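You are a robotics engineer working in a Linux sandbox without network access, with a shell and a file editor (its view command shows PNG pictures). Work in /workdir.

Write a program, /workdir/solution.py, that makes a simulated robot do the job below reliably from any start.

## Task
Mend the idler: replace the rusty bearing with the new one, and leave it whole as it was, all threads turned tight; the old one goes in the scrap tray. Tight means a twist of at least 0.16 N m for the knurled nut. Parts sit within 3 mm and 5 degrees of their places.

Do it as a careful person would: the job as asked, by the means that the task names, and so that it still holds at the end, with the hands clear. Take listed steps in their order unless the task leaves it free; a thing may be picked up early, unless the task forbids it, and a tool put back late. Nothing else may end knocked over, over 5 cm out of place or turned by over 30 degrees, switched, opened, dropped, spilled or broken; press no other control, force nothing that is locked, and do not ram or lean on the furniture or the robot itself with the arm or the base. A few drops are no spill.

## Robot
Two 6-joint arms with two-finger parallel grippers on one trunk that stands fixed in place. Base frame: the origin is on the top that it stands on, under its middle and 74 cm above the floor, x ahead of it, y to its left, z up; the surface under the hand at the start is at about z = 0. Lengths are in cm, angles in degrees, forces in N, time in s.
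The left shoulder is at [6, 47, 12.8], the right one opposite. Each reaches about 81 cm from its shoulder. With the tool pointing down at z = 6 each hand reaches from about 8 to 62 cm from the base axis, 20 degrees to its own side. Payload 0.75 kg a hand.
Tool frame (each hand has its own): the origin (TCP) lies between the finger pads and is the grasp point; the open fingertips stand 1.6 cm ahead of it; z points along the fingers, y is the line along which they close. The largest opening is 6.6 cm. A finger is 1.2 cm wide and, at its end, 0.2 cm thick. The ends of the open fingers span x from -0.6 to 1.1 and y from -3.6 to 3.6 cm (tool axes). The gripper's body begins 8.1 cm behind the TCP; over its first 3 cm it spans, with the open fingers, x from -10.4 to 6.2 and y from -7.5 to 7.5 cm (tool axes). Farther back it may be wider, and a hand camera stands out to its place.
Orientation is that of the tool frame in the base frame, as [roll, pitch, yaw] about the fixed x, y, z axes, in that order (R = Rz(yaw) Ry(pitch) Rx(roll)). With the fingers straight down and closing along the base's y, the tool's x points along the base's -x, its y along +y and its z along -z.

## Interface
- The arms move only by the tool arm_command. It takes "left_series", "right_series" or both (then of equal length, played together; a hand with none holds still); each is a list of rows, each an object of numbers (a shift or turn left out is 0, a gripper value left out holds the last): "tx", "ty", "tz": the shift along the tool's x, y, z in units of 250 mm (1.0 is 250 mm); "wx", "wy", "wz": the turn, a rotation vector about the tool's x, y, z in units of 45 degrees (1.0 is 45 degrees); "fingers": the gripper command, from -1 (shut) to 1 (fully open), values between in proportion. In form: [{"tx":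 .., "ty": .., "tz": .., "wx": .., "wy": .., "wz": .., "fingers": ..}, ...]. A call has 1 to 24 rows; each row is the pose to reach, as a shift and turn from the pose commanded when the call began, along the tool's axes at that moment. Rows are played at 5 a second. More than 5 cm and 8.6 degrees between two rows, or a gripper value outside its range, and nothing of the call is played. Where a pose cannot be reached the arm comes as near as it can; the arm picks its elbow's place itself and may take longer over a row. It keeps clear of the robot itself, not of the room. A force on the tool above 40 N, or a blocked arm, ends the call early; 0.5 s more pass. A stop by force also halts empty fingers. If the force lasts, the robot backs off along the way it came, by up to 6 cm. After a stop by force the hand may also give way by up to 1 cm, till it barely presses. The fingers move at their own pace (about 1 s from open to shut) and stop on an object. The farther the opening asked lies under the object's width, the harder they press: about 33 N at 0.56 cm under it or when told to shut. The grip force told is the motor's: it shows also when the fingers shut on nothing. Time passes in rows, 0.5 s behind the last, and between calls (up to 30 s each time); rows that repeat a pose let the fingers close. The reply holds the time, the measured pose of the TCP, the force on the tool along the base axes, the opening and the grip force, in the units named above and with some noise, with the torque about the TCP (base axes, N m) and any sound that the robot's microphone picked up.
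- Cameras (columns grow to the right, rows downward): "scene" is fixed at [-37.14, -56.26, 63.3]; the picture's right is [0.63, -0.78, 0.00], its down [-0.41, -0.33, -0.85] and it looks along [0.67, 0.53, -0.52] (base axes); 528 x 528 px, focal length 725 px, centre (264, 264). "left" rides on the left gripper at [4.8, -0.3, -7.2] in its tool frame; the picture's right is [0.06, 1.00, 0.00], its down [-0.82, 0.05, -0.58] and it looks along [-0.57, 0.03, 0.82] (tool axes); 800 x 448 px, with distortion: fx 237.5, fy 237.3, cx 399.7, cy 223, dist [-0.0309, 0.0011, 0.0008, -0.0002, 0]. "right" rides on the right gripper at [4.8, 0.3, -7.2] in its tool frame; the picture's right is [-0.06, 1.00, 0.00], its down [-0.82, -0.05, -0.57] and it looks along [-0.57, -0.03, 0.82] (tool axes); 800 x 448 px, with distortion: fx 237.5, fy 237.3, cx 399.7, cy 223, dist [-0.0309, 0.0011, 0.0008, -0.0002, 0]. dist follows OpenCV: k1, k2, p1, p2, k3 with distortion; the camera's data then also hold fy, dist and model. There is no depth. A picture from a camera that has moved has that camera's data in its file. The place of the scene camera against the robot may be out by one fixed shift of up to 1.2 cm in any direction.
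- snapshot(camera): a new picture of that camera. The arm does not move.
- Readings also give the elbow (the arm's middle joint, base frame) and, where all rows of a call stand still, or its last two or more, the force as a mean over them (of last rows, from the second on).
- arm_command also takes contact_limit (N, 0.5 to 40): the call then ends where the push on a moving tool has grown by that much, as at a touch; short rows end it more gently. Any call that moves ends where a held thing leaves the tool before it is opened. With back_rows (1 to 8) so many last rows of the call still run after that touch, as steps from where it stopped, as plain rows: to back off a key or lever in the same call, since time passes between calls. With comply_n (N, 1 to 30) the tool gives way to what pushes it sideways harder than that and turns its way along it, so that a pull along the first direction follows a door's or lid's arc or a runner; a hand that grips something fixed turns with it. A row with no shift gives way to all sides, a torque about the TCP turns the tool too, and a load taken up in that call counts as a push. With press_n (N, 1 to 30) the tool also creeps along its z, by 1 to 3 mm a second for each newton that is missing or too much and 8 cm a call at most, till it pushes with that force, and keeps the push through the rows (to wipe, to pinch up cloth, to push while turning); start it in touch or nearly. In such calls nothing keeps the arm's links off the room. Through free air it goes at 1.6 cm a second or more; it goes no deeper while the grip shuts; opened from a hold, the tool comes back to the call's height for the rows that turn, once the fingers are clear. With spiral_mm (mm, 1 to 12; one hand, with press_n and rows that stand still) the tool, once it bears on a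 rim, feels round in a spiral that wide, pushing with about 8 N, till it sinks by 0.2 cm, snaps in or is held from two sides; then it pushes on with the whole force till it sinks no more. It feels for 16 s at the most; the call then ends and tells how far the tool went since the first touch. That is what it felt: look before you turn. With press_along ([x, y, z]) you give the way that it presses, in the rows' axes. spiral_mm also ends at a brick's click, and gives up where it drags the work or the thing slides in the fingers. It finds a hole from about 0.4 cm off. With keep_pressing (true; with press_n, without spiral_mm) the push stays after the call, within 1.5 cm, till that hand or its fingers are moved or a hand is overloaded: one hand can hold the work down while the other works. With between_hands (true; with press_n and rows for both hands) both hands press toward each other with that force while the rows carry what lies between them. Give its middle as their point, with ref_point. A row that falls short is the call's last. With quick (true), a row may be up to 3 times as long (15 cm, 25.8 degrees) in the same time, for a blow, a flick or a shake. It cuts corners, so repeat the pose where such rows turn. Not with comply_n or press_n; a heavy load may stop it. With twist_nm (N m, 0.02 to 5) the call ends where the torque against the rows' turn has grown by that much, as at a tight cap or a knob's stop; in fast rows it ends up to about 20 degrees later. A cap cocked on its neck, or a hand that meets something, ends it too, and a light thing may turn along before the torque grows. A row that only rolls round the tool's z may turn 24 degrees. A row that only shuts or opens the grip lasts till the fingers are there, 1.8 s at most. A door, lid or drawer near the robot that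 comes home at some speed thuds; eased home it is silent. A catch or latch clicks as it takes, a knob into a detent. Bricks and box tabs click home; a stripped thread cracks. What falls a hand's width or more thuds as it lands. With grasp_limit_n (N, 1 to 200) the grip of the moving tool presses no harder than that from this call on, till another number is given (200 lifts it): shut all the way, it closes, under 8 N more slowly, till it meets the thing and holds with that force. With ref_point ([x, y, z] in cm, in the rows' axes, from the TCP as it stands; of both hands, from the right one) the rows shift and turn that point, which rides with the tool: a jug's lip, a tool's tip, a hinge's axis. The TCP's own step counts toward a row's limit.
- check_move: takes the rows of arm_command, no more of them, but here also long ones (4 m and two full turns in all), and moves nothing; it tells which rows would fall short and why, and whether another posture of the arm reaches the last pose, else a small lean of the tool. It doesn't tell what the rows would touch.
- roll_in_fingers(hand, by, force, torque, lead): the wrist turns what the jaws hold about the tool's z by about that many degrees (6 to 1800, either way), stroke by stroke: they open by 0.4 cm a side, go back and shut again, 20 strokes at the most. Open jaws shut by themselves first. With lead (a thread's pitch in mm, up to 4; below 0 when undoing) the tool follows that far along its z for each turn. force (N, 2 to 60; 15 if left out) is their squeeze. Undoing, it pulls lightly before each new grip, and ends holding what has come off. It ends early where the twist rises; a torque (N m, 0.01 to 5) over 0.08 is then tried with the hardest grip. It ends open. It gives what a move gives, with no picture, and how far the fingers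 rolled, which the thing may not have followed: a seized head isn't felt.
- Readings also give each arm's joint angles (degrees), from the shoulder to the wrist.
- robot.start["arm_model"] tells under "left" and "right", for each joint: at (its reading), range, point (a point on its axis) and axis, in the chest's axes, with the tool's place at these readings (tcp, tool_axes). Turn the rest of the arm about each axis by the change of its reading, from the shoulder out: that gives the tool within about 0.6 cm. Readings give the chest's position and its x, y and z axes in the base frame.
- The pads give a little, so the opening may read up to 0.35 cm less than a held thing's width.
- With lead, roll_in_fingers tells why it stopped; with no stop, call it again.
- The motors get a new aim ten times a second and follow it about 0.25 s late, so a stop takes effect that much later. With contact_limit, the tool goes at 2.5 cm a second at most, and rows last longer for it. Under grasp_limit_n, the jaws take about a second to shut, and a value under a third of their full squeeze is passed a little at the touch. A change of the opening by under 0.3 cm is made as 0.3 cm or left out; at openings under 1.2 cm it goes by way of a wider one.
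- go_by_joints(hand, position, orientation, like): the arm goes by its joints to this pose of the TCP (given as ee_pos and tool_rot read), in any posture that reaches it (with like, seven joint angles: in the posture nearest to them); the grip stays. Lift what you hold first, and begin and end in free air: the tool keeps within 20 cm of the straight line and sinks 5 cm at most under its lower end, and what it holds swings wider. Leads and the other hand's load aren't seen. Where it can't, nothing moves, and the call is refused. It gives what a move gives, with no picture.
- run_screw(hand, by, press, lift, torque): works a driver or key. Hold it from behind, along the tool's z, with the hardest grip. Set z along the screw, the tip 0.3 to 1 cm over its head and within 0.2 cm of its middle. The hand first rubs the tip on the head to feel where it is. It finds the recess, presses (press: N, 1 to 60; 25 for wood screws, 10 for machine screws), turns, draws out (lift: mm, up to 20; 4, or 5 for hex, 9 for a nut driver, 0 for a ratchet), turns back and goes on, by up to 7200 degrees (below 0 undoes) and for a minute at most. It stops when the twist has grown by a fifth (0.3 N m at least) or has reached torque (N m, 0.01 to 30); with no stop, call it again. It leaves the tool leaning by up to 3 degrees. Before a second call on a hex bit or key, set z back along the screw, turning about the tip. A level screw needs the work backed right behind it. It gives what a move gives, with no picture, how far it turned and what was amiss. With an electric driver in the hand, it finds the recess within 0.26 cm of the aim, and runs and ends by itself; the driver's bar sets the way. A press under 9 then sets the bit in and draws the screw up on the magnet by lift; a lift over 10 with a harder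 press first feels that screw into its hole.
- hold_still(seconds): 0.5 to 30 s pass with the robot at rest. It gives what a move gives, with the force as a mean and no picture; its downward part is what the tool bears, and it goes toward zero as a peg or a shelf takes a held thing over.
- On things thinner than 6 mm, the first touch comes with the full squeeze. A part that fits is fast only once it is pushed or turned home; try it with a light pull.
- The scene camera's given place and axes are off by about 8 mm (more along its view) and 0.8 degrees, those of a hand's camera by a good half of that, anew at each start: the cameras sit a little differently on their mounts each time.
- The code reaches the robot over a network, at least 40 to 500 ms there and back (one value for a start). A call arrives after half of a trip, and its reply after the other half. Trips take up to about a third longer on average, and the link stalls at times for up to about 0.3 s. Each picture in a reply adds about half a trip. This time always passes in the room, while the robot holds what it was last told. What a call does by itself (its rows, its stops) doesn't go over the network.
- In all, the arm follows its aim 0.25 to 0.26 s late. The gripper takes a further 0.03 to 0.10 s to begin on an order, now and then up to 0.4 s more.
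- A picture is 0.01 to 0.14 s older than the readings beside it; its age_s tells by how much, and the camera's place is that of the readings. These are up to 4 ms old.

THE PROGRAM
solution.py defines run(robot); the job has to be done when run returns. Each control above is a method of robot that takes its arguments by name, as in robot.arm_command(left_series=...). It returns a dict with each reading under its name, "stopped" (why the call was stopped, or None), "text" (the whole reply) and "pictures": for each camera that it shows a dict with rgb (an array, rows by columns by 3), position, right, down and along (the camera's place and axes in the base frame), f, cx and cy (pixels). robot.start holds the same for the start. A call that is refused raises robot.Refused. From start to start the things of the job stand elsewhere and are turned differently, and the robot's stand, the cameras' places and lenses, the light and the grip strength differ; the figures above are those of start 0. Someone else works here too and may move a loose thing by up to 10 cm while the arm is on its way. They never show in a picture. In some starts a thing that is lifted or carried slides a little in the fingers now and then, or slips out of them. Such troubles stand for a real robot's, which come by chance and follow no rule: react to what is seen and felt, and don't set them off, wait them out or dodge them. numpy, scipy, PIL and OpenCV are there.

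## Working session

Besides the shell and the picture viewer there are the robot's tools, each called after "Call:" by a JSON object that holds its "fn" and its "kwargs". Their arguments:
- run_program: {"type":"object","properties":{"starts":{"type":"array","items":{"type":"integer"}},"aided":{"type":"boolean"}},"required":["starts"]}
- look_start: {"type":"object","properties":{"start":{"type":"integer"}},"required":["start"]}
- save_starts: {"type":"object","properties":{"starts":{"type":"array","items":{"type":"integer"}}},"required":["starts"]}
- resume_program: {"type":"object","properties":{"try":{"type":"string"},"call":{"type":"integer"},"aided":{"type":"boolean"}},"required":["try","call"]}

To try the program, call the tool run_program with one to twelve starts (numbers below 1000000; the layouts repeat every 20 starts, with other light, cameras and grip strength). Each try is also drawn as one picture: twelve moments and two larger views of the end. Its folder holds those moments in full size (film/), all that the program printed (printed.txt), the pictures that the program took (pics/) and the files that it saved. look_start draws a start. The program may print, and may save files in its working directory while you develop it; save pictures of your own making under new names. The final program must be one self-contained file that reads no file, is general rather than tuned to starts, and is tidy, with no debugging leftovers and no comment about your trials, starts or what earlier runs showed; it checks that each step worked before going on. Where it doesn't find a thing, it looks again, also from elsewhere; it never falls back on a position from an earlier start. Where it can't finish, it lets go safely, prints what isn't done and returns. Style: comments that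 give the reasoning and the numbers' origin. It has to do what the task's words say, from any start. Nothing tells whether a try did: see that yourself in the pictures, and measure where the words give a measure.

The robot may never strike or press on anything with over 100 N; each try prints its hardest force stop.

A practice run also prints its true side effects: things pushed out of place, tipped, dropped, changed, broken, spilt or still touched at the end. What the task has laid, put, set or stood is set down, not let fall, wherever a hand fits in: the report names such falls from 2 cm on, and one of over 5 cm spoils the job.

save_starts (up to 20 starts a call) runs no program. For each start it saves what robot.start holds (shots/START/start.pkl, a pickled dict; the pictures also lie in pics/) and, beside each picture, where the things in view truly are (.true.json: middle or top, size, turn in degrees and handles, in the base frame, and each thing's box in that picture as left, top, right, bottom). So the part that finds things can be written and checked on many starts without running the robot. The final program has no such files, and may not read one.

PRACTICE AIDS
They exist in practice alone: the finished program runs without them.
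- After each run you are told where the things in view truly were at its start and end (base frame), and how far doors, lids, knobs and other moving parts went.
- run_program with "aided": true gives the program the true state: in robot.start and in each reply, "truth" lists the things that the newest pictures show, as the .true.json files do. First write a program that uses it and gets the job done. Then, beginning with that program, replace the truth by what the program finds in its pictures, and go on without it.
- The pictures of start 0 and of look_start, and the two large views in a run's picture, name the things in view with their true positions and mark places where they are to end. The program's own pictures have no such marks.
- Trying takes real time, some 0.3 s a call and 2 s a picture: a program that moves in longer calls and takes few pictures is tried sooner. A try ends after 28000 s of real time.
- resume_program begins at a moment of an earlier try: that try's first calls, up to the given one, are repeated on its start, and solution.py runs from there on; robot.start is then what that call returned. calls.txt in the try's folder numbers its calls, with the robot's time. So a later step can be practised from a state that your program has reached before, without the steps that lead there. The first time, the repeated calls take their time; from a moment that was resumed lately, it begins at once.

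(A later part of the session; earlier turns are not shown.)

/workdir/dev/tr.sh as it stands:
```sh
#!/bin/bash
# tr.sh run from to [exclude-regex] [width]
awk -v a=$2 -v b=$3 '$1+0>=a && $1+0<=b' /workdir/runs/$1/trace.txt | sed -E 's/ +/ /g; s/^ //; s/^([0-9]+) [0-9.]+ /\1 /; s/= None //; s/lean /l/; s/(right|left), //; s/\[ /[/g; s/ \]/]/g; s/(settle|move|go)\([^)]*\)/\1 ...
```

Call:
{"fn": "run_program", "kwargs": {"starts": [3,4,6,8,9,10,11,7], "aided": true}}

```text
start 3: the program ran to its end; ended at 949 s after 506 calls; force stops 0; side effects: none; picture: runs/021_start3/film.png
truly, at the start (base frame, cm): idler bracket middle [22.4, 7.9, 5.5], turned -56.0 degrees; new bearing middle [32.6, 45.9, 1.5], turned -29.0 degrees; step pulley middle [22.4, 7.9, 6.4], turned -56.0 degrees; end washer middle [22.4, 7.9, 9.9], turned -56.0 degrees; knurled nut middle [22.4, 7.9, 10.9], turned -56.0 degrees; scrap top [33.0, -22.7, 0.4], turned -112.0 degrees; pulley leaflet middle [55.3, -0.3, 13.3], turned -87.0 degrees; scrap tray middle [33.0, -22.7, 1.3], turned -112.0 degrees; spares board middle [30.2, 42.8, 0.8], turned -114.0 degrees
truly, at the end (base frame, cm): idler bracket middle [22.3, 8.0, 5.5], turned -57.0 degrees; step pulley middle [22.2, 7.9, 6.4], turned -57.0 degrees; end washer middle [22.2, 8.0, 9.9], turned -57.0 degrees; knurled nut middle [22.3, 8.0, 10.9], turned 91.0 degrees; rusty bearing middle [33.1, -22.5, 1.0], turned -92.0 degrees; scrap top [33.0, -22.7, 0.4], turned -112.0 degrees; spares board middle [30.2, 42.8, 0.8], turned -114.0 degrees; scrap tray middle [33.0, -22.7, 1.3], turned -112.0 degrees
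survey@0 nutoff@32 stackoff@124 scrap@171 newon@263 stackon@322 nuton@392 rest@504 DONE 506 948.6 left wall 2101 cpu 12

start 4: the program ran to its end; ended at 1059 s after 520 calls; force stops 0; side effects: none; picture: runs/021_start4/film.png
truly, at the start (base frame, cm): idler bracket middle [22.0, 5.2, 5.5], turned -102.0 degrees; new bearing middle [37.7, 40.6, 1.5], turned 142.0 degrees; step pulley middle [22.0, 5.2, 6.4], turned -102.0 degrees; end washer middle [22.0, 5.2, 9.9], turned -102.0 degrees; knurled nut middle [22.0, 5.2, 10.9], turned -102.0 degrees; scrap top [41.9, -18.9, 0.4], turned -61.0 degrees; scrap tray middle [41.9, -18.9, 1.3], turned -61.0 degrees; pulley leaflet middle [57.7, 8.7, 13.3], turned -86.0 degrees; spares board middle [36.6, 34.6, 0.8], turned -70.0 degrees
truly, at the end (base frame, cm): idler bracket middle [21.8, 5.7, 5.5], turned -101.0 degrees; step pulley middle [21.7, 5.7, 6.4], turned -102.0 degrees; end washer middle [21.7, 5.7, 9.9], turned -102.0 degrees; knurled nut middle [21.8, 5.7, 10.9], turned 65.0 degrees; rusty bearing middle [41.7, -18.9, 1.0], turned 130.0 degrees; scrap top [41.9, -18.9, 0.4], turned -60.0 degrees; spares board middle [36.6, 34.6, 0.8], turned -70.0 degrees; scrap tray middle [41.9, -18.9, 1.3], turned -60.0 degrees
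survey@0 nutoff@31 stackoff@109 scrap@162 [232: the rusty bearing slipped out of the right hand] newon@275 stackon@333 nuton@412 rest@518 DONE 520 1059.1 left wall 2426 cpu 14

start 6: the program ran to its end; ended at 1025 s after 531 calls; force stops 0; side effects: none; picture: runs/021_start6/film.png
truly, at the start (base frame, cm): idler bracket middle [23.3, 1.7, 5.5], turned -159.0 degrees; new bearing middle [34.4, 37.9, 1.5], turned -13.0 degrees; step pulley middle [23.3, 1.7, 6.4], turned -159.0 degrees; flanged bush middle [23.3, 1.7, 8.4], turned -159.0 degrees; end washer middle [23.3, 1.7, 9.9], turned -159.0 degrees; knurled nut middle [23.3, 1.7, 10.9], turned -159.0 degrees; scrap top [29.8, -23.5, 0.4], turned -92.0 degrees; scrap tray middle [29.8, -23.5, 1.3], turned -92.0 degrees; pulley leaflet middle [49.3, -1.4, 13.3], turned -89.0 degrees; spares board middle [30.0, 36.5, 0.8], turned -91.0 degrees
truly, at the end (base frame, cm): idler bracket middle [23.3, 1.8, 5.5], turned -159.0 degrees; step pulley middle [23.3, 1.7, 6.4], turned -158.0 degrees; flanged bush middle [23.3, 1.7, 8.4], turned -158.0 degrees; end washer middle [23.3, 1.7, 9.9], turned -159.0 degrees; knurled nut middle [23.3, 1.8, 10.9], turned 64.0 degrees; rusty bearing middle [30.1, -23.5, 1.0], turned 141.0 degrees; scrap top [29.8, -23.5, 0.4], turned -92.0 degrees; spares board middle [30.0, 36.5, 0.8], turned -91.0 degrees; scrap tray middle [29.8, -23.5, 1.3], turned -92.0 degrees
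survey@0 nutoff@31 [93: the nut slipped out of the left hand] stackoff@133 scrap@199 newon@308 stackon@368 nuton@430 rest@528 DONE 531 1024.6 left wall 2314 cpu 13

start 8: the program ran to its end; ended at 790 s after 450 calls; force stops 0; side effects: none; picture: runs/021_start8/film.png
truly, at the start (base frame, cm): idler bracket middle [23.5, 17.2, 5.5], turned -132.0 degrees; new bearing middle [32.3, 39.9, 1.5], turned 58.0 degrees; step pulley middle [23.5, 17.2, 6.4], turned -132.0 degrees; flanged bush middle [23.5, 17.2, 8.4], turned -132.0 degrees; end washer middle [23.5, 17.2, 9.9], turned -132.0 degrees; knurled nut middle [23.5, 17.2, 10.9], turned -132.0 degrees; scrap top [28.0, -22.1, 0.4], turned -114.0 degrees; spares board middle [31.3, 35.6, 0.8], turned -99.0 degrees; pulley leaflet middle [49.6, 12.8, 13.3], turned -92.0 degrees; scrap tray middle [28.0, -22.1, 1.3], turned -114.0 degrees
truly, at the end (base frame, cm): idler bracket middle [23.4, 17.4, 5.5], turned -134.0 degrees; step pulley middle [23.4, 17.4, 6.4], turned -132.0 degrees; flanged bush middle [23.4, 17.4, 8.4], turned -132.0 degrees; end washer middle [23.3, 17.4, 9.9], turned -133.0 degrees; knurled nut middle [23.4, 17.4, 10.9], turned 42.0 degrees; rusty bearing middle [27.9, -22.0, 1.0], turned -152.0 degrees; scrap top [28.0, -22.1, 0.4], turned -114.0 degrees; spares board middle [31.3, 35.6, 0.8], turned -99.0 degrees; scrap tray middle [28.0, -22.1, 1.3], turned -114.0 degrees; pulley leaflet middle [49.6, 12.8, 13.3], turned -92.0 degrees
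survey@0 nutoff@32 stackoff@96 scrap@149 newon@229 stackon@285 nuton@345 rest@449 DONE 450 789.5 left wall 1812 cpu 12

start 9: the program ran to its end; ended at 1000 s after 480 calls; force stops 0; side effects: none; picture: runs/021_start9/film.png
truly, at the start (base frame, cm): idler bracket middle [27.1, 15.8, 5.5], turned -76.0 degrees; new bearing middle [26.1, 34.3, 1.1], turned 41.0 degrees; step pulley middle [27.1, 15.8, 6.4], turned -76.0 degrees; flanged bush middle [27.1, 15.8, 8.4], turned -76.0 degrees; end washer middle [27.1, 15.8, 9.9], turned -76.0 degrees; knurled nut middle [27.1, 15.8, 10.9], turned -76.0 degrees; scrap top [25.8, -20.1, 0.4], turned -112.0 degrees; pulley leaflet middle [47.0, 11.0, 13.3], turned -93.0 degrees; spares board middle [28.0, 42.4, 0.8], turned -87.0 degrees; scrap tray middle [25.8, -20.1, 1.3], turned -112.0 degrees
truly, at the end (base frame, cm): idler bracket middle [27.1, 15.9, 5.5], turned -75.0 degrees; step pulley middle [27.1, 15.9, 6.4], turned -76.0 degrees; flanged bush middle [27.1, 15.9, 8.4], turned -76.0 degrees; end washer middle [27.1, 15.9, 9.9], turned -75.0 degrees; knurled nut middle [27.1, 15.9, 10.9], turned 73.0 degrees; rusty bearing middle [25.9, -20.0, 1.0], turned -124.0 degrees; scrap top [25.8, -20.1, 0.4], turned -112.0 degrees; spares board middle [28.0, 42.4, 0.8], turned -87.0 degrees; scrap tray middle [25.8, -20.1, 1.3], turned -112.0 degrees; pulley leaflet middle [47.0, 11.0, 13.3], turned -93.0 degrees
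survey@0 nutoff@32 stackoff@111 scrap@160 newon@241 stackon@329 nuton@380 rest@479 DONE 480 1000.2 left wall 2221 cpu 13

start 10: the program ran to its end; ended at 865 s after 500 calls; force stops 0; side effects: none; picture: runs/021_start10/film.png
truly, at the start (base frame, cm): idler bracket middle [26.4, 3.2, 5.5], turned -101.0 degrees; new bearing middle [24.0, 37.5, 1.2], turned 123.0 degrees; step pulley middle [26.4, 3.2, 6.4], turned -101.0 degrees; flanged bush middle [26.4, 3.2, 8.4], turned -101.0 degrees; end washer middle [26.4, 3.2, 9.9], turned -101.0 degrees; knurled nut middle [26.4, 3.2, 10.9], turned -101.0 degrees; scrap top [39.4, -20.9, 0.4], turned -62.0 degrees; pulley leaflet middle [52.5, 16.0, 13.3], turned -83.0 degrees; scrap tray middle [39.4, -20.9, 1.3], turned -62.0 degrees; spares board middle [28.1, 42.1, 0.8], turned -64.0 degrees
truly, at the end (base frame, cm): idler bracket middle [26.5, 3.5, 5.5], turned -99.0 degrees; step pulley middle [26.5, 3.5, 6.4], turned -99.0 degrees; flanged bush middle [26.5, 3.5, 8.4], turned -99.0 degrees; end washer middle [26.5, 3.4, 9.9], turned -99.0 degrees; knurled nut middle [26.5, 3.5, 10.9], turned 68.0 degrees; rusty bearing middle [39.4, -21.0, 1.0], turned -70.0 degrees; scrap top [39.4, -20.9, 0.4], turned -62.0 degrees; spares board middle [28.1, 42.1, 0.8], turned -64.0 degrees; scrap tray middle [39.4, -20.9, 1.3], turned -62.0 degrees; pulley leaflet middle [52.5, 16.0, 13.3], turned -83.0 degrees
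survey@0 nutoff@31 stackoff@103 scrap@148 newon@229 stackon@324 nuton@380 rest@497 DONE 500 864.8 left wall 1969 cpu 14

start 11: the program ran to its end; ended at 1034 s after 642 calls; force stops 0; side effects: none; picture: runs/021_start11/film.png
truly, at the start (base frame, cm): idler bracket middle [23.7, 5.9, 5.5], turned -80.0 degrees; new bearing middle [36.2, 37.6, 1.5], turned 79.0 degrees; step pulley middle [23.7, 5.9, 6.4], turned -80.0 degrees; flanged bush middle [23.7, 5.9, 8.4], turned -80.0 degrees; end washer middle [23.7, 5.9, 9.9], turned -80.0 degrees; knurled nut middle [23.7, 5.9, 10.9], turned -80.0 degrees; scrap top [37.9, -28.4, 0.4], turned -99.0 degrees; pulley leaflet middle [54.4, 17.0, 13.3], turned -89.0 degrees; scrap tray middle [37.9, -28.4, 1.3], turned -99.0 degrees; spares board middle [33.9, 34.7, 0.8], turned -88.0 degrees
truly, at the end (base frame, cm): 
survey@0 nutoff@31 [86: the nut slipped out of the left hand] [113: the nut slipped out of the left hand] stackoff@152 scrap@206 newon@297 stackon@348 nuton@394 [454: the nut slipped out of the left hand] [537: the nut does not bear on the washer] [572: the nut does not bear on the washer] [606: the nut does not bear on the washer] [642: the nut does not bear on the washer] FAILED 642 Trouble('the nut does not bear on the washer')

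start 7: the program ran to its end; ended at 1059 s after 565 calls; force stops 0; side effects: none; picture: runs/021_start7/film.png
truly, at the start (base frame, cm): idler bracket middle [5.5, 20.3, 5.5], turned -63.0 degrees; new bearing middle [26.2, 31.4, 1.1], turned 180.0 degrees; step pulley middle [5.5, 20.3, 6.4], turned -63.0 degrees; flanged bush middle [5.5, 20.3, 8.4], turned -63.0 degrees; end washer middle [5.5, 20.3, 9.9], turned -63.0 degrees; knurled nut middle [5.5, 20.3, 10.9], turned -63.0 degrees; scrap top [25.5, -21.4, 0.4], turned -65.0 degrees; spares board middle [24.5, 39.2, 0.8], turned -69.0 degrees; pulley leaflet middle [46.7, 4.0, 13.3], turned -88.0 degrees; scrap tray middle [25.5, -21.4, 1.3], turned -65.0 degrees
truly, at the end (base frame, cm): idler bracket middle [5.5, 20.6, 5.5], turned -63.0 degrees; step pulley middle [5.5, 20.6, 6.4], turned -64.0 degrees; flanged bush middle [5.5, 20.6, 8.4], turned -64.0 degrees; end washer middle [5.4, 20.6, 9.9], turned -63.0 degrees; knurled nut middle [5.5, 20.6, 10.9], turned 176.0 degrees; rusty bearing middle [25.3, -21.4, 1.0], turned -18.0 degrees; scrap top [25.5, -21.4, 0.4], turned -65.0 degrees; spares board middle [24.5, 39.2, 0.8], turned -69.0 degrees; scrap tray middle [25.5, -21.4, 1.3], turned -65.0 degrees
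survey@0 nutoff@33 [88: the nut slipped out of the left hand] stackoff@130 scrap@175 newon@271 stackon@375 nuton@436 rest@563 DONE 565 1058.5 left wall 2344 cpu 15
```

```bash
cd /workdir && for s in 4 6 7 11; do echo "--- $s"; grep -E "STOPPED|TROUBLE|SOUND" runs/021_start$s/trace.txt | cut -c1-220; done; ls runs/021_start11 runs/021_start11/pics | head -20
```

```text
--- 4
 232  496.6    TROUBLE the rusty bearing slipped out of the right hand
 232  496.6    STOPPED stopped in row 5 (right hand): the held thing left the tool; the commanded pose is now the measured one F [1.8, 5.0, 1.4]
 504 1030.9      STOPPED stopped in row 16 (left hand): the torque grew by the amount asked; the commanded pose is now the measured one F [1.8, -5.6, 1.6]
--- 6
  93  205.1      TROUBLE the nut slipped out of the left hand
  93  205.1      STOPPED stopped in row 3 (left hand): the held thing left the tool; the commanded pose is now the measured one F [-4.9, 15.1, -6.2]
 517 1000.8      STOPPED stopped in row 16 (left hand): the torque grew by the amount asked; the commanded pose is now the measured one F [-2.4, 7.5, -1.9]
--- 7
  88  194.5    TROUBLE the nut slipped out of the left hand
  88  194.5    STOPPED stopped in row 7 (left hand): the held thing left the tool; the commanded pose is now the measured one F [-0.7, 0.0, -1.9]
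 548 1030.9      STOPPED stopped in row 18 (left hand): the torque grew by the amount asked; the commanded pose is now the measured one F [2.3, 0.1, -0.7]
--- 11
  86  175.1      TROUBLE the nut slipped out of the left hand
  86  175.1      STOPPED stopped in row 3 (left hand): the held thing left the tool; the commanded pose is now the measured one F [-2.0, 4.7, -2.5]
 113  226.7      TROUBLE the nut slipped out of the left hand
 113  226.7      STOPPED stopped in row 24 (left hand): the held thing left the tool; the commanded pose is now the measured one F [-2.0, 1.6, -2.6]
 113  226.7      SOUND heard: thud
 445  748.2      STOPPED stopped in row 7 (left hand): the torque grew by the amount asked; the commanded pose is now the measured one F [-1.3, 2.7, -0.1]
 454  761.4      TROUBLE the nut slipped out of the left hand
 454  761.4      STOPPED stopped in row 5 (left hand): the held thing left the tool; the commanded pose is now the measured one F [1.5, -5.7, 2.6]
 524  883.2      STOPPED stopped in row 7 (left hand): the torque grew by the amount asked; the commanded pose is now the measured one F [0.9, -1.0, 1.6]
 537  898.5  TROUBLE the nut does not bear on the washer
 561  930.3      STOPPED stopped in row 2 (left hand): the torque grew by the amount asked; the commanded pose is now the measured one F [4.6, -9.9, 5.2]
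 572  944.1  TROUBLE the nut does not bear on the washer
 593  972.3      STOPPED stopped in row 3 (left hand): the torque grew by the amount asked; the commanded pose is now the measured one F [0.1, 0.0, -0.3]
 606  988.3  TROUBLE the nut does not bear on the washer
 630 1019.5      STOPPED stopped in row 3 (left hand): the torque grew by the amount asked; the commanded pose is now the measured one F [-1.7, 2.3, -4.2]
 642 1034.3  TROUBLE the nut does not bear on the washer
runs/021_start11:
calls.txt
ck_newon.pkl
ck_nutoff.pkl
ck_nuton.pkl
ck_scrap.pkl
ck_stackoff.pkl
ck_stackon.pkl
ck_survey.pkl
film
film.png
log.pkl
pics
printed.txt
solution.py
trace.txt

runs/021_start11/pics:
000_left.json
000_left.png
```

```bash
cd /workdir && dev/tr.sh 021_start11 70 152 "sighted" 170
```

```text
70 roll(331.50) = 331.11 tip [0.15 -0.32 11.01] l0.7 q5 166 open 4.01 Mz 0.01 
71 TRUE knurled nut [23.7, 5.9, 11.3] 0 -150.0
71 height_on_shaft(pic, nut, [10.56 10.26 10.86]) = 10.56 tip [0.16 -0.34 11.03] l0.7 q5 166 open 4.01 Mz 0.01 
71 settle tip [0.16 -0.34 11.03] l0.7 q5 166 open 4.01 Mz 0.01 
72 grip(nut, 18) = True tip [0.23 -0.31 11.] l0.5 q5 166 open 2.59 Mz -0.02 part [0.02 -0.05 10.31]/0.4 
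72 < regrip_nut tip [0.23 -0.31 11.] l0.5 q5 166 open 2.59 Mz -0.02 part [-0.01 -0.01 10.56]/0.4 
73 . tip [0.06 -0.39 11.] l0.5 q5 -165 open 2.51 Mz -0.04 part [-0.01 -0.01 10.56]/0.4 F [-4.6 9.1 1.4]
73 roll(-332, 20) = -330.98 tip [0.06 -0.39 11.] l0.5 q5 -165 open 2.51 Mz -0.04 part [-0.01 -0.01 10.56]/0.4 
73 spin_nut(-1) = True tip [0.06 -0.39 11.] l0.5 q5 -165 open 2.51 Mz -0.04 part [-0.01 -0.01 10.56]/0.4 
76 settle tip [0.05 -0.37 11.18] l0.6 q5 -166 open 4.01 Mz 0.03 
77 roll(331.83) = 331.70 tip [0.32 -0.17 11.29] l0.5 q5 166 open 4.01 Mz 0.07 
78 TRUE knurled nut [23.7, 5.9, 11.4] 0 173.0
78 height_on_shaft(pic, nut, [10.67 10.37 10.97]) = 10.67 tip [0.34 -0.19 11.28] l0.5 q5 166 open 4.01 Mz 0.07 
81 settle tip [0.14 -0.23 11.27] l0.4 q5 166 open 4.01 Mz 0.04 
82 grip(nut, 18) = True tip [0.14 -0.23 11.27] l0.4 q5 165 open 2.58 Mz 0.04 part [-0.1 0.07 10.82]/0.2 
82 < regrip_nut tip [0.14 -0.23 11.27] l0.4 q5 165 open 2.58 Mz 0.04 part [-0.03 -0.02 10.67]/0.1 
83 . tip [0.08 -0.38 11.36] l0.7 q5 -166 open 2.51 Mz -0.04 part [0.04 -0.11 10.76]/0.4 F [2.7 -6.2 0.4]
83 roll(-332, 20) = -331.15 tip [0.08 -0.38 11.36] l0.7 q5 -166 open 2.51 Mz -0.04 part [0.04 -0.11 10.76]/0.4 
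83 spin_nut(-1) = True tip [0.08 -0.38 11.36] l0.7 q5 -166 open 2.51 Mz -0.04 part [0.04 -0.11 10.76]/0.4 
84 . tip [0.04 -0.29 11.73] l0.2 q5 -166 open 2.52 Mz 0.08 part [-0.01 -0.02 11.13]/0.3 F [-3.65 8.8 -20.31]
84 nut_is_free() = True tip [0.04 -0.29 11.73] l0.2 q5 -166 open 2.52 Mz 0.08 part [-0.01 -0.02 11.13]/0.3 
85 . tip [0.05 -0.27 12.11] l0.1 q5 -166 open 2.53 Mz 0.00 part [0. -0. 11.51]/0.5 F [-3.9 5.7 -17.1]
85 move tip [0.05 -0.27 12.11] l0.1 q5 -166 open 2.53 Mz 0.00 part [0. -0. 11.51]/0.5 
85 free_place(5, [2]) = [13. -6. 0.]/0.0 
85 free_place(4.37, [1], [13. -6. 0.]/0.0) = [37. 17. 0.]/0.0 
86 TROUBLE the nut slipped out of the left hand
86 STOPPED stopped in row 3 (left hand): the held thing left the tool; the commanded pose is now the measured one F [-2.0, 4.7, -2.5]
89 move tip [0.58 -0.25 16.81] l1.3 q5 -163 open 4.66 Mz 0.03 
90 TRUE knurled nut [23.7, 5.9, 11.6] 0 135.0
90 height_on_shaft(pic, nut, [10.1 10.45 10.8]) = 10.82 tip [0.59 -0.29 16.81] l1.2 q5 -163 open 4.66 Mz 0.03 
92 < recover tip [0.59 -0.29 16.81] l1.2 q5 -163 open 4.66 Mz 0.03 
95 go tip [-0.22 -0.12 14.09] l0.3 q5 -0 open 3.94 Mz -0.01 
96 < approach = pic tip [-0.27 -0.09 14.12] l0.4 q5 -0 open 3.94 Mz -0.01 
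97 settle tip [-0.03 0.03 13.65] l0.1 q5 -0 open 3.94 Mz 0.00 
98 move tip [0.13 0.08 11.56] l0.3 q5 -0 open 3.94 Mz 0.00 
100 settle tip [0.05 0.01 11.36] l0.2 q5 0 open 3.94 Mz -0.03 
101 grip(nut, 200) = True tip [-0.04 -0.04 11.34] l0.3 q5 0 open 2.58 Mz -0.01 part [0.07 -0.29 10.75]/0.4 
101 < grip_on_shaft tip [-0.04 -0.04 11.34] l0.3 q5 0 open 2.58 Mz -0.01 part [-0.05 -0.02 10.82]/0.3 
102 . tip [-0.04 -0.07 11.37] l0.5 q5 -49 open 2.58 Mz -0.06 part [-0.06 -0.06 10.85]/0.4 F [0.7 2. 8.5]
102 roll(-50, 3) = -49.34 tip [-0.04 -0.07 11.37] l0.5 q5 -49 open 2.58 Mz -0.06 part [-0.06 -0.06 10.85]/0.4 
105 settle tip [-0.22 0.06 11.42] l0.4 q5 -49 open 3.98 Mz 0.00 
106 roll(215.16) = 215.15 tip [0.32 -0.21 11.41] l0.6 q5 166 open 3.98 Mz 0.03 
107 TRUE knurled nut [23.7, 5.9, 11.6] 0 -175.0
107 height_on_shaft(pic, nut, [10.82 10.52 11.12]) = 10.79 tip [0.37 -0.17 11.4] l0.6 q5 166 open 3.98 Mz 0.03 
108 settle tip [0.17 -0.26 11.43] l0.9 q5 166 open 3.98 Mz 0.04 
109 grip(nut, 18) = True tip [0.19 -0.28 11.43] l0.8 q5 166 open 2.62 Mz -0.05 part [0.19 -0.3 10.91]/0.9 
109 < regrip_nut tip [0.19 -0.28 11.43] l0.8 q5 166 open 2.62 Mz -0.05 part [-0.02 -0.02 10.79]/0.7 
110 . tip [0.07 -0.37 11.49] l0.7 q5 -166 open 2.62 Mz -0.01 part [0.01 -0.05 10.84]/0.9 F [4.1 -7.5 0.2]
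110 roll(-332, 20) = -331.95 tip [0.07 -0.37 11.49] l0.7 q5 -166 open 2.62 Mz -0.01 part [0.01 -0.05 10.84]/0.9 
110 spin_nut(-1) = True tip [0.07 -0.37 11.49] l0.7 q5 -166 open 2.62 Mz -0.01 part [0.01 -0.05 10.84]/0.9 
111 . tip [0.11 -0.53 12.31] l0.8 q5 -166 open 2.62 Mz 0.01 part [0.05 -0.21 11.66]/1.2 F [1.39 -1.74 -7.28]
111 nut_is_free() = True tip [0.11 -0.53 12.31] l0.8 q5 -166 open 2.62 Mz 0.01 part [0.05 -0.21 11.66]/1.2 
112 . tip [0.13 -0.72 13.13] l1.1 q5 -166 open 2.62 Mz -0.04 part [0.07 -0.4 12.48]/1.5 F [2.1 -2.7 -6.3]
112 move tip [0.13 -0.72 13.13] l1.1 q5 -166 open 2.62 Mz -0.04 part [0.07 -0.4 12.48]/1.5 
112 free_place(5, [2]) = [13. -6. 0.]/0.0 
112 free_place(4.37, [1], [13. -6. 0.]/0.0) = [37. 17. 0.]/0.0 
113 TROUBLE the nut slipped out of the left hand
113 STOPPED stopped in row 24 (left hand): the held thing left the tool; the commanded pose is now the measured one F [-2.0, 1.6, -2.6]
113 SOUND heard: thud
116 move tip [11.36 8.9 16.87] l1.7 q5 -25 open 4.66 Mz -0.03 
118 < recover tip [11.36 8.9 16.87] l1.7 q5 -25 open 4.66 Mz -0.03 
120 go tip [10.22 10.7 16.03] l0.4 q5 1 open 4.15 Mz -0.02 
121 spot() = [35.92 25.58 -0.51]/0.5 
121 < search = [35.92 25.58 -0.51]/0.5 tip [10.22 10.7 16.03] l0.4 q5 1 open 4.15 Mz -0.02 
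122 go tip [12.27 20.59 5.95] l11.0 q5 57 open 4.15 Mz -0.13 
125 go tip [10.64 19.15 5.38] l10.4 q5 -56 open 4.15 Mz -0.03 
126 < examine = [35.78 25.52 -0.53]/0.0 tip [10.64 19.15 5.38] l10.4 q5 -56 open 4.15 Mz -0.03 
127 go tip [12.19 19. 5.14] l0.2 q5 44 open 4.15 Mz 0.00 
128 refit() = ([35.76 25.52 -0.58]/0.0,0.62) 
129 move tip [12.09 19.05 2.36] l0.1 q5 45 open 4.15 Mz -0.01 
129 settle tip [12.09 19.05 2.36] l0.1 q5 45 open 4.15 Mz -0.01 
130 refit() = ([35.78 25.49 -0.57]/0.0,0.60) 
131 move tip [12.13 19.04 0.06] l0.1 q5 45 open 4.15 Mz -0.06 
131 settle tip [12.13 19.04 0.06] l0.1 q5 45 open 4.15 Mz -0.06 
132 refit() = ([35.78 25.49 -0.54]/0.1,0.57) 
133 grip(nut, 200) = True tip [12.19 19.05 0.01] l0.0 q5 45 open 2.48 Mz -0.04 part [12.24 18.72 -0.64]/0.5 
134 . tip [12.27 18.96 1.87] l0.2 q5 45 open 2.48 Mz 0.04 part [12.27 18.96 1.32]/0.2 F [0.3 0.6 -9.7]
134 move tip [12.27 18.96 1.87] l0.2 q5 45 open 2.48 Mz 0.04 part [12.27 18.96 1.32]/0.2 
135 TRUE knurled nut [36.2, 24.8, 2.6] 180 -9.0
135 measure_held(left) = True tip [12.27 18.96 1.87] l0.2 q5 45 open 2.48 Mz 0.04 part [12.27 18.96 1.3]/0.2 held [-0.01 -0. 0.57]/0.1
135 < pick tip [12.27 18.96 1.87] l0.2 q5 45 open 2.48 Mz 0.04 part [12.27 18.96 1.3]/0.2 
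135 free_place(5, [2]) = [13. -6. 0.]/0.0 
135 free_place(4.37, [1], [13. -6. 0.]/0.0) = [37. 17. 0.]/0.0 
136 . tip [13.31 10.61 2.97] l0.5 q5 0 open 2.48 Mz 0.05 part [13.31 10.61 2.41]/0.5 F [-8.8 9.5 -2.2]
136 go tip [13.31 10.61 2.97] l0.5 q5 0 open 2.48 Mz 0.05 part [13.31 10.61 2.41]/0.5 
137 TRUE knurled nut [37.2, 16.4, 3.7] 180 28.0
137 measure_held(left) = True tip [13.31 10.61 2.97] l0.5 q5 0 open 2.48 Mz 0.05 part [13.34 10.59 2.36]/0.5 held [-0.04 0. 0.61]/0.9
138 . tip [13.14 10.71 1.25] l1.5 q5 0 open 2.48 Mz 0.02 part [13.16 10.7 0.63]/0.6 F [-1.5 0.4 3.5]
138 move tip [13.14 10.71 1.25] l1.5 q5 0 open 2.48 Mz 0.02 part [13.16 10.7 0.63]/0.6 
139 . tip [13.3 10.61 1.] l0.9 q5 0 open 2.48 Mz 0.00 part [13.33 10.59 0.39]/0.1 F [1.5 -1.1 4.6]
140 . tip [13.35 10.5 0.98] l1.0 q5 0 open 2.48 Mz -0.05 part [13.38 10.47 0.36]/0.3 F [-10.6 9. -0.3]
141 . tip [13.29 10.54 0.74] l0.9 q5 0 open 2.48 Mz 0.00 part [13.32 10.52 0.12]/0.2 F [2.3 -0.7 5.7]
142 . tip [13.32 10.54 0.61] l0.9 q5 0 open 2.48 Mz -0.02 part [13.35 10.52 -0.01]/0.2 F [1.4 -1.1 5.2]
143 . tip [13.25 10.62 0.4] l1.0 q5 0 open 2.48 Mz -0.02 part [13.27 10.6 -0.21]/0.2 F [0.4 -1.1 4.6]
144 . tip [13.42 10.51 0.33] l0.7 q5 -0 open 2.48 Mz 0.03 part [13.45 10.48 -0.28]/0.3 F [-7.8 8.9 2.4]
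145 . tip [13.27 10.58 0.15] l1.0 q5 0 open 2.48 Mz 0.06 part [13.29 10.56 -0.47]/0.4 F [-0.4 0. 3.5]
146 . tip [13.42 10.53 0.06] l0.8 q5 0 open 2.48 Mz 0.01 part [13.45 10.51 -0.56]/0.2 F [-9.2 9.3 3.]
147 . tip [13.44 10.5 0.04] l0.5 q5 0 open 2.48 Mz 0.00 part [13.46 10.48 -0.58]/0.4 F [6. -4.7 15.5]
148 . tip [13.44 10.5 0.04] l0.5 q5 0 open 2.48 Mz 0.02 part [13.46 10.48 -0.58]/0.4 F [2.9 -0.8 12.5]
148 lower([36.97 17.02 -0.89]/0.9) = True tip [13.44 10.5 0.04] l0.5 q5 0 open 2.48 Mz 0.02 part [13.46 10.48 -0.58]/0.4 
149 . tip [13.45 10.48 0.06] l0.6 q5 0 open 2.48 Mz 0.00 part [13.48 10.46 -0.56]/0.3 F [1.5 -0.1 -0.1]
151 move tip [13.36 10.21 3.56] l0.3 q5 -0 open 3.58 Mz 0.02 
152 refit() = ([37.12 16.96 -0.5]/0.0,0.60) 
152 < lay tip [13.36 10.21 3.56] l0.3 q5 -0 open 3.58 Mz 0.02 
152 ===== stackoff
```

```bash
cd /workdir && dev/tr.sh 021_start11 394 540 "sighted| \. tip|settle|regrip|refit|spin_nut|grip\(" 130
```

```text
394 height_on_shaft(pic, pulley, [3.78 3.48 4.08]) = 3.87 tip [-0.05 0.17 12.81] l0.6 q5 14 open 4.51 Mz -0.01 
394 ===== nuton
396 go tip [12.52 12.06 15.62] l0.1 q5 1 open 4.10 Mz -0.02 
397 spot() = [36.93 17.1 -0.28]/4.3 
397 < search = [36.93 17.1 -0.28]/4.3 tip [12.52 12.06 15.62] l0.1 q5 1 open 4.10 Mz -0.02 
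398 go tip [13.71 12.11 5.62] l10.4 q5 56 open 4.10 Mz -0.11 
400 go tip [11.9 10.72 5.42] l10.4 q5 -55 open 4.10 Mz 0.00 
401 < examine = [37.04 17. -0.53]/0.0 tip [11.9 10.72 5.42] l10.4 q5 -55 open 4.10 Mz 0.00 
402 go tip [13.2 10.6 5.21] l0.3 q5 0 open 4.10 Mz 0.01 
404 move tip [13.2 10.76 2.44] l0.1 q5 0 open 4.10 Mz 0.07 
406 move tip [13.24 10.66 0.03] l0.1 q5 0 open 4.10 Mz -0.01 
409 move tip [13.24 10.54 1.88] l0.2 q5 -0 open 2.47 Mz 0.03 part [13.46 10.33 1.31]/0.2 
410 TRUE idler bracket [23.7, 6.0, 5.5] 0 -80.0
410 TRUE new bearing [23.7, 6.0, 3.4] 0 0
410 TRUE step pulley [23.7, 6.0, 6.4] 0 0
410 TRUE end washer [23.7, 6.0, 9.9] 0 0
410 TRUE knurled nut [37.3, 16.3, 2.6] 180 28.0
410 TRUE rusty bearing [38.2, -28.2, 1.0] 0 0
410 measure_held(left) = True tip [13.24 10.54 1.88] l0.2 q5 -0 open 2.47 Mz 0.03 part [13.51 10.29 1.26]/0.8 held [-0.36 0.01 0.6
410 < pick tip [13.24 10.54 1.88] l0.2 q5 -0 open 2.47 Mz 0.03 part [13.51 10.29 1.26]/0.8 
412 go tip [0. -0.46 12.78] l0.9 q5 -159 open 2.47 Mz -0.08 part [-0.03 -0.1 12.14]/0.3 
413 TRUE knurled nut [23.7, 5.9, 13.5] 179 165.0
413 < approach = pic tip [0.03 -0.44 12.78] l0.8 q5 -159 open 2.47 Mz -0.08 part [0. -0.08 12.14]/0.3 
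413 measure_held(pic) = True tip [0.03 -0.44 12.78] l0.8 q5 -159 open 2.47 Mz -0.08 part [0.01 -0.09 12.15]/0.3 held [-0.35 0.01 0
414 move tip [0.08 -0.25 11.9] l0.4 q5 -160 open 2.47 Mz -0.03 part [0.06 0.1 11.27]/0.3 
415 TRUE knurled nut [23.7, 6.1, 12.6] 179 165.0
415 measure_held(pic) = True tip [0.07 -0.24 11.91] l0.4 q5 -160 open 2.47 Mz -0.03 part [0.05 0.1 11.3]/0.1 held [-0.35 0. 0.62]/
419 TRUE knurled nut [23.7, 6.0, 12.5] 179 166.0
419 measure_held(pic) = True tip [0.05 -0.31 11.77] l0.4 q5 -160 open 2.47 Mz 0.04 part [0.03 0.02 11.16]/0.2 held [-0.34 0. 0.61]
419 < hover tip [0.05 -0.31 11.77] l0.4 q5 -160 open 2.47 Mz 0.04 part [0.03 0.02 11.16]/0.2 
430 lower([23.59 6.21 10.71]/0.3, 0.10, 0.15) = True tip [0. -0.3 10.9] l0.5 q5 -160 open 2.47 Mz 0.09 part [-0.02 0.04 10.29]/0.2
431 roll(332, 15, twist_nm=0.12) = 325.85 tip [0.17 -0.25 10.8] l0.3 q5 166 open 2.47 Mz 0.11 part [-0.05 0.02 10.19]/0.4 
433 nut_is_free() = False tip [0.17 0.23 10.8] l1.2 q5 166 open 2.47 Mz 0.05 part [-0.05 0.51 10.2]/1.5 
436 roll(-331.63) = -331.11 tip [0.09 -0.57 11.53] l0.7 q5 -165 open 3.97 Mz -0.01 
437 TRUE idler bracket [23.7, 6.5, 5.5] 0 -79.0
437 TRUE new bearing [23.7, 6.5, 3.4] 0 0
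437 TRUE step pulley [23.7, 6.5, 6.4] 0 0
437 TRUE end washer [23.6, 6.4, 9.9] 0 0
437 TRUE knurled nut [23.7, 6.5, 11.5] 180 -135.0
437 height_on_shaft(pic, nut, [10.75 10.45 11.05]) tip [0.03 -0.58 11.53] l0.7 q5 -165 open 3.97 Mz -0.01 
445 STOPPED stopped in row 7 (left hand): the torque grew by the amount asked; the commanded pose is now the measured one F [-1.3,
445 roll(332, 20, twist_nm=0.10) = 106.28 tip [-1.33 0.51 11.06] l1.7 q5 -60 open 2.24 Mz 0.05 part [-0.97 0.48 10.56]/1.5 STOP st
450 roll(-106.41) = -105.80 tip [0.03 -0.42 11.46] l0.5 q5 -165 open 4.03 Mz -0.03 
451 height_on_shaft(pic, nut, [10.71 10.41 11.01]) = 10.75 tip [0.03 -0.41 11.47] l0.5 q5 -165 open 4.03 Mz -0.03 
454 TROUBLE the nut slipped out of the left hand
454 STOPPED stopped in row 5 (left hand): the held thing left the tool; the commanded pose is now the measured one F [1.5, -5.7, 2
457 move tip [-1.58 -0.84 15.14] l1.2 q5 -75 open 4.70 Mz 0.03 
458 height_on_shaft(pic, nut, [10.1 10.45 10.8]) = 10.10 tip [-1.54 -1.28 15.13] l1.3 q5 -75 open 4.70 Mz 0.03 
460 < recover tip [-1.54 -1.28 15.13] l1.3 q5 -75 open 4.70 Mz 0.03 
462 go tip [0.04 0.29 13.29] l0.4 q5 -0 open 3.98 Mz 0.01 
463 < approach = pic tip [0.03 0.26 13.31] l0.4 q5 -0 open 3.98 Mz 0.01 
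466 move tip [0.03 -0.03 10.7] l0.2 q5 0 open 3.98 Mz 0.01 
468 < grip_on_shaft tip [0.01 -0.04 10.67] l0.4 q5 -0 open 2.58 Mz -0.03 part [-0.01 -0. 10.1]/0.1 
471 roll(-165.90) = -165.75 tip [0.07 -0.35 10.54] l0.6 q5 -166 open 3.98 Mz -0.06 
472 TRUE knurled nut [23.7, 6.5, 11.5] 180 96.0
472 height_on_shaft(pic, nut, [10.1 9.8 10.4]) = 10.19 tip [0.07 -0.33 10.54] l0.6 q5 -166 open 3.98 Mz -0.06 
477 roll(332, 14, twist_nm=0.10) = 331.21 tip [0.23 -0.31 10.76] l0.2 q5 166 open 2.51 Mz 0.04 part [0. -0.02 10.08]/0.2 
479 roll(-331.76) = -331.55 tip [0.02 -0.19 10.38] l0.8 q5 -166 open 4.01 Mz -0.02 
480 height_on_shaft(pic, nut, [10.07 9.77 10.37]) = 10.08 tip [0.02 -0.19 10.39] l0.8 q5 -166 open 4.01 Mz -0.02 
489 roll(332, 14, twist_nm=0.10) = 331.31 tip [0.23 -0.27 10.63] l0.1 q5 165 open 2.59 Mz 0.07 part [0.02 -0.01 9.95]/0.1 
491 roll(-331.96) = -331.74 tip [0.09 -0.13 10.27] l0.7 q5 -166 open 3.98 Mz -0.05 
492 TRUE knurled nut [23.7, 6.5, 11.2] 180 155.0
492 height_on_shaft(pic, nut, [9.96 9.66 10.26]) = 9.96 tip [0.07 -0.15 10.27] l0.7 q5 -166 open 3.98 Mz -0.05 
497 roll(332, 14, twist_nm=0.10) = 331.40 tip [0.19 -0.26 10.39] l0.4 q5 166 open 2.62 Mz 0.04 part [-0.01 -0.01 9.77]/0.3 
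499 roll(-331.80) = -331.42 tip [-0.04 -0.16 10.09] l0.8 q5 -166 open 4.01 Mz -0.08 
500 height_on_shaft(pic, nut, [9.85 9.55 10.15]) = 9.85 tip [-0.01 -0.16 10.09] l0.8 q5 -166 open 4.01 Mz -0.08 
505 roll(332, 14, twist_nm=0.10) = 331.42 tip [0.21 -0.25 10.14] l0.6 q5 165 open 2.62 Mz 0.14 part [0.03 -0.02 9.68]/0.6 
510 roll(-331.59) = -331.72 tip [0.21 -0.37 10.39] l1.2 q5 -166 open 4.01 Mz -0.02 
511 height_on_shaft(pic, nut, [9.73 9.43 10.03]) = 9.73 tip [0.19 -0.39 10.37] l1.2 q5 -166 open 4.01 Mz -0.02 
516 roll(332, 14, twist_nm=0.10) = 331.64 tip [0.2 -0.27 10.19] l0.8 q5 166 open 2.51 Mz 0.10 part [0.02 -0.04 9.59]/0.4 
518 roll(-331.75) = -331.17 tip [-0.03 -0.11 9.82] l0.6 q5 -165 open 4.01 Mz -0.05 
519 height_on_shaft(pic, nut, [9.62 9.32 9.92]) = 9.61 tip [0. -0.09 9.83] l0.6 q5 -165 open 4.01 Mz -0.05 
524 STOPPED stopped in row 7 (left hand): the torque grew by the amount asked; the commanded pose is now the measured one F [0.9, 
524 roll(332, 14, twist_nm=0.10) = 69.32 tip [-0.17 -0.13 10.25] l0.5 q5 -96 open 2.54 Mz -0.31 part [0.09 0.02 9.57]/0.4 STOP sto
527 roll(77.94) = 77.62 tip [-0.39 0.25 10.24] l0.3 q5 -20 open 4.03 Mz 0.04 
528 TRUE knurled nut [23.7, 6.5, 10.9] 180 172.0
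528 height_on_shaft(pic, nut, [9.58 9.28 9.88]) = 9.58 tip [-0.42 0.22 10.25] l0.3 q5 -20 open 4.03 Mz 0.04 
533 roll(4, 2) = 2.20 tip [-0.1 0.07 10.17] l0.6 q5 -18 open 2.50 Mz 0.36 part [-0.01 -0.02 9.58]/0.6 
533 < tighten = True tip [-0.1 0.07 10.17] l0.6 q5 -18 open 2.50 Mz 0.36 part [-0.01 -0.02 9.58]/0.6 
536 move tip [-0.03 0.05 13.32] l0.9 q5 -22 open 4.49 Mz -0.02 
537 TRUE knurled nut [23.7, 6.5, 10.9] 180 170.0
537 height_on_shaft(pic, nut, [1]) tip [-0.04 0.04 13.28] l0.9 q5 -22 open 4.49 Mz -0.02 
537 TROUBLE the nut does not bear on the washer
540 move tip [-0.11 0.13 16.26] l0.8 q5 -22 open 4.79 Mz 0.00 
```

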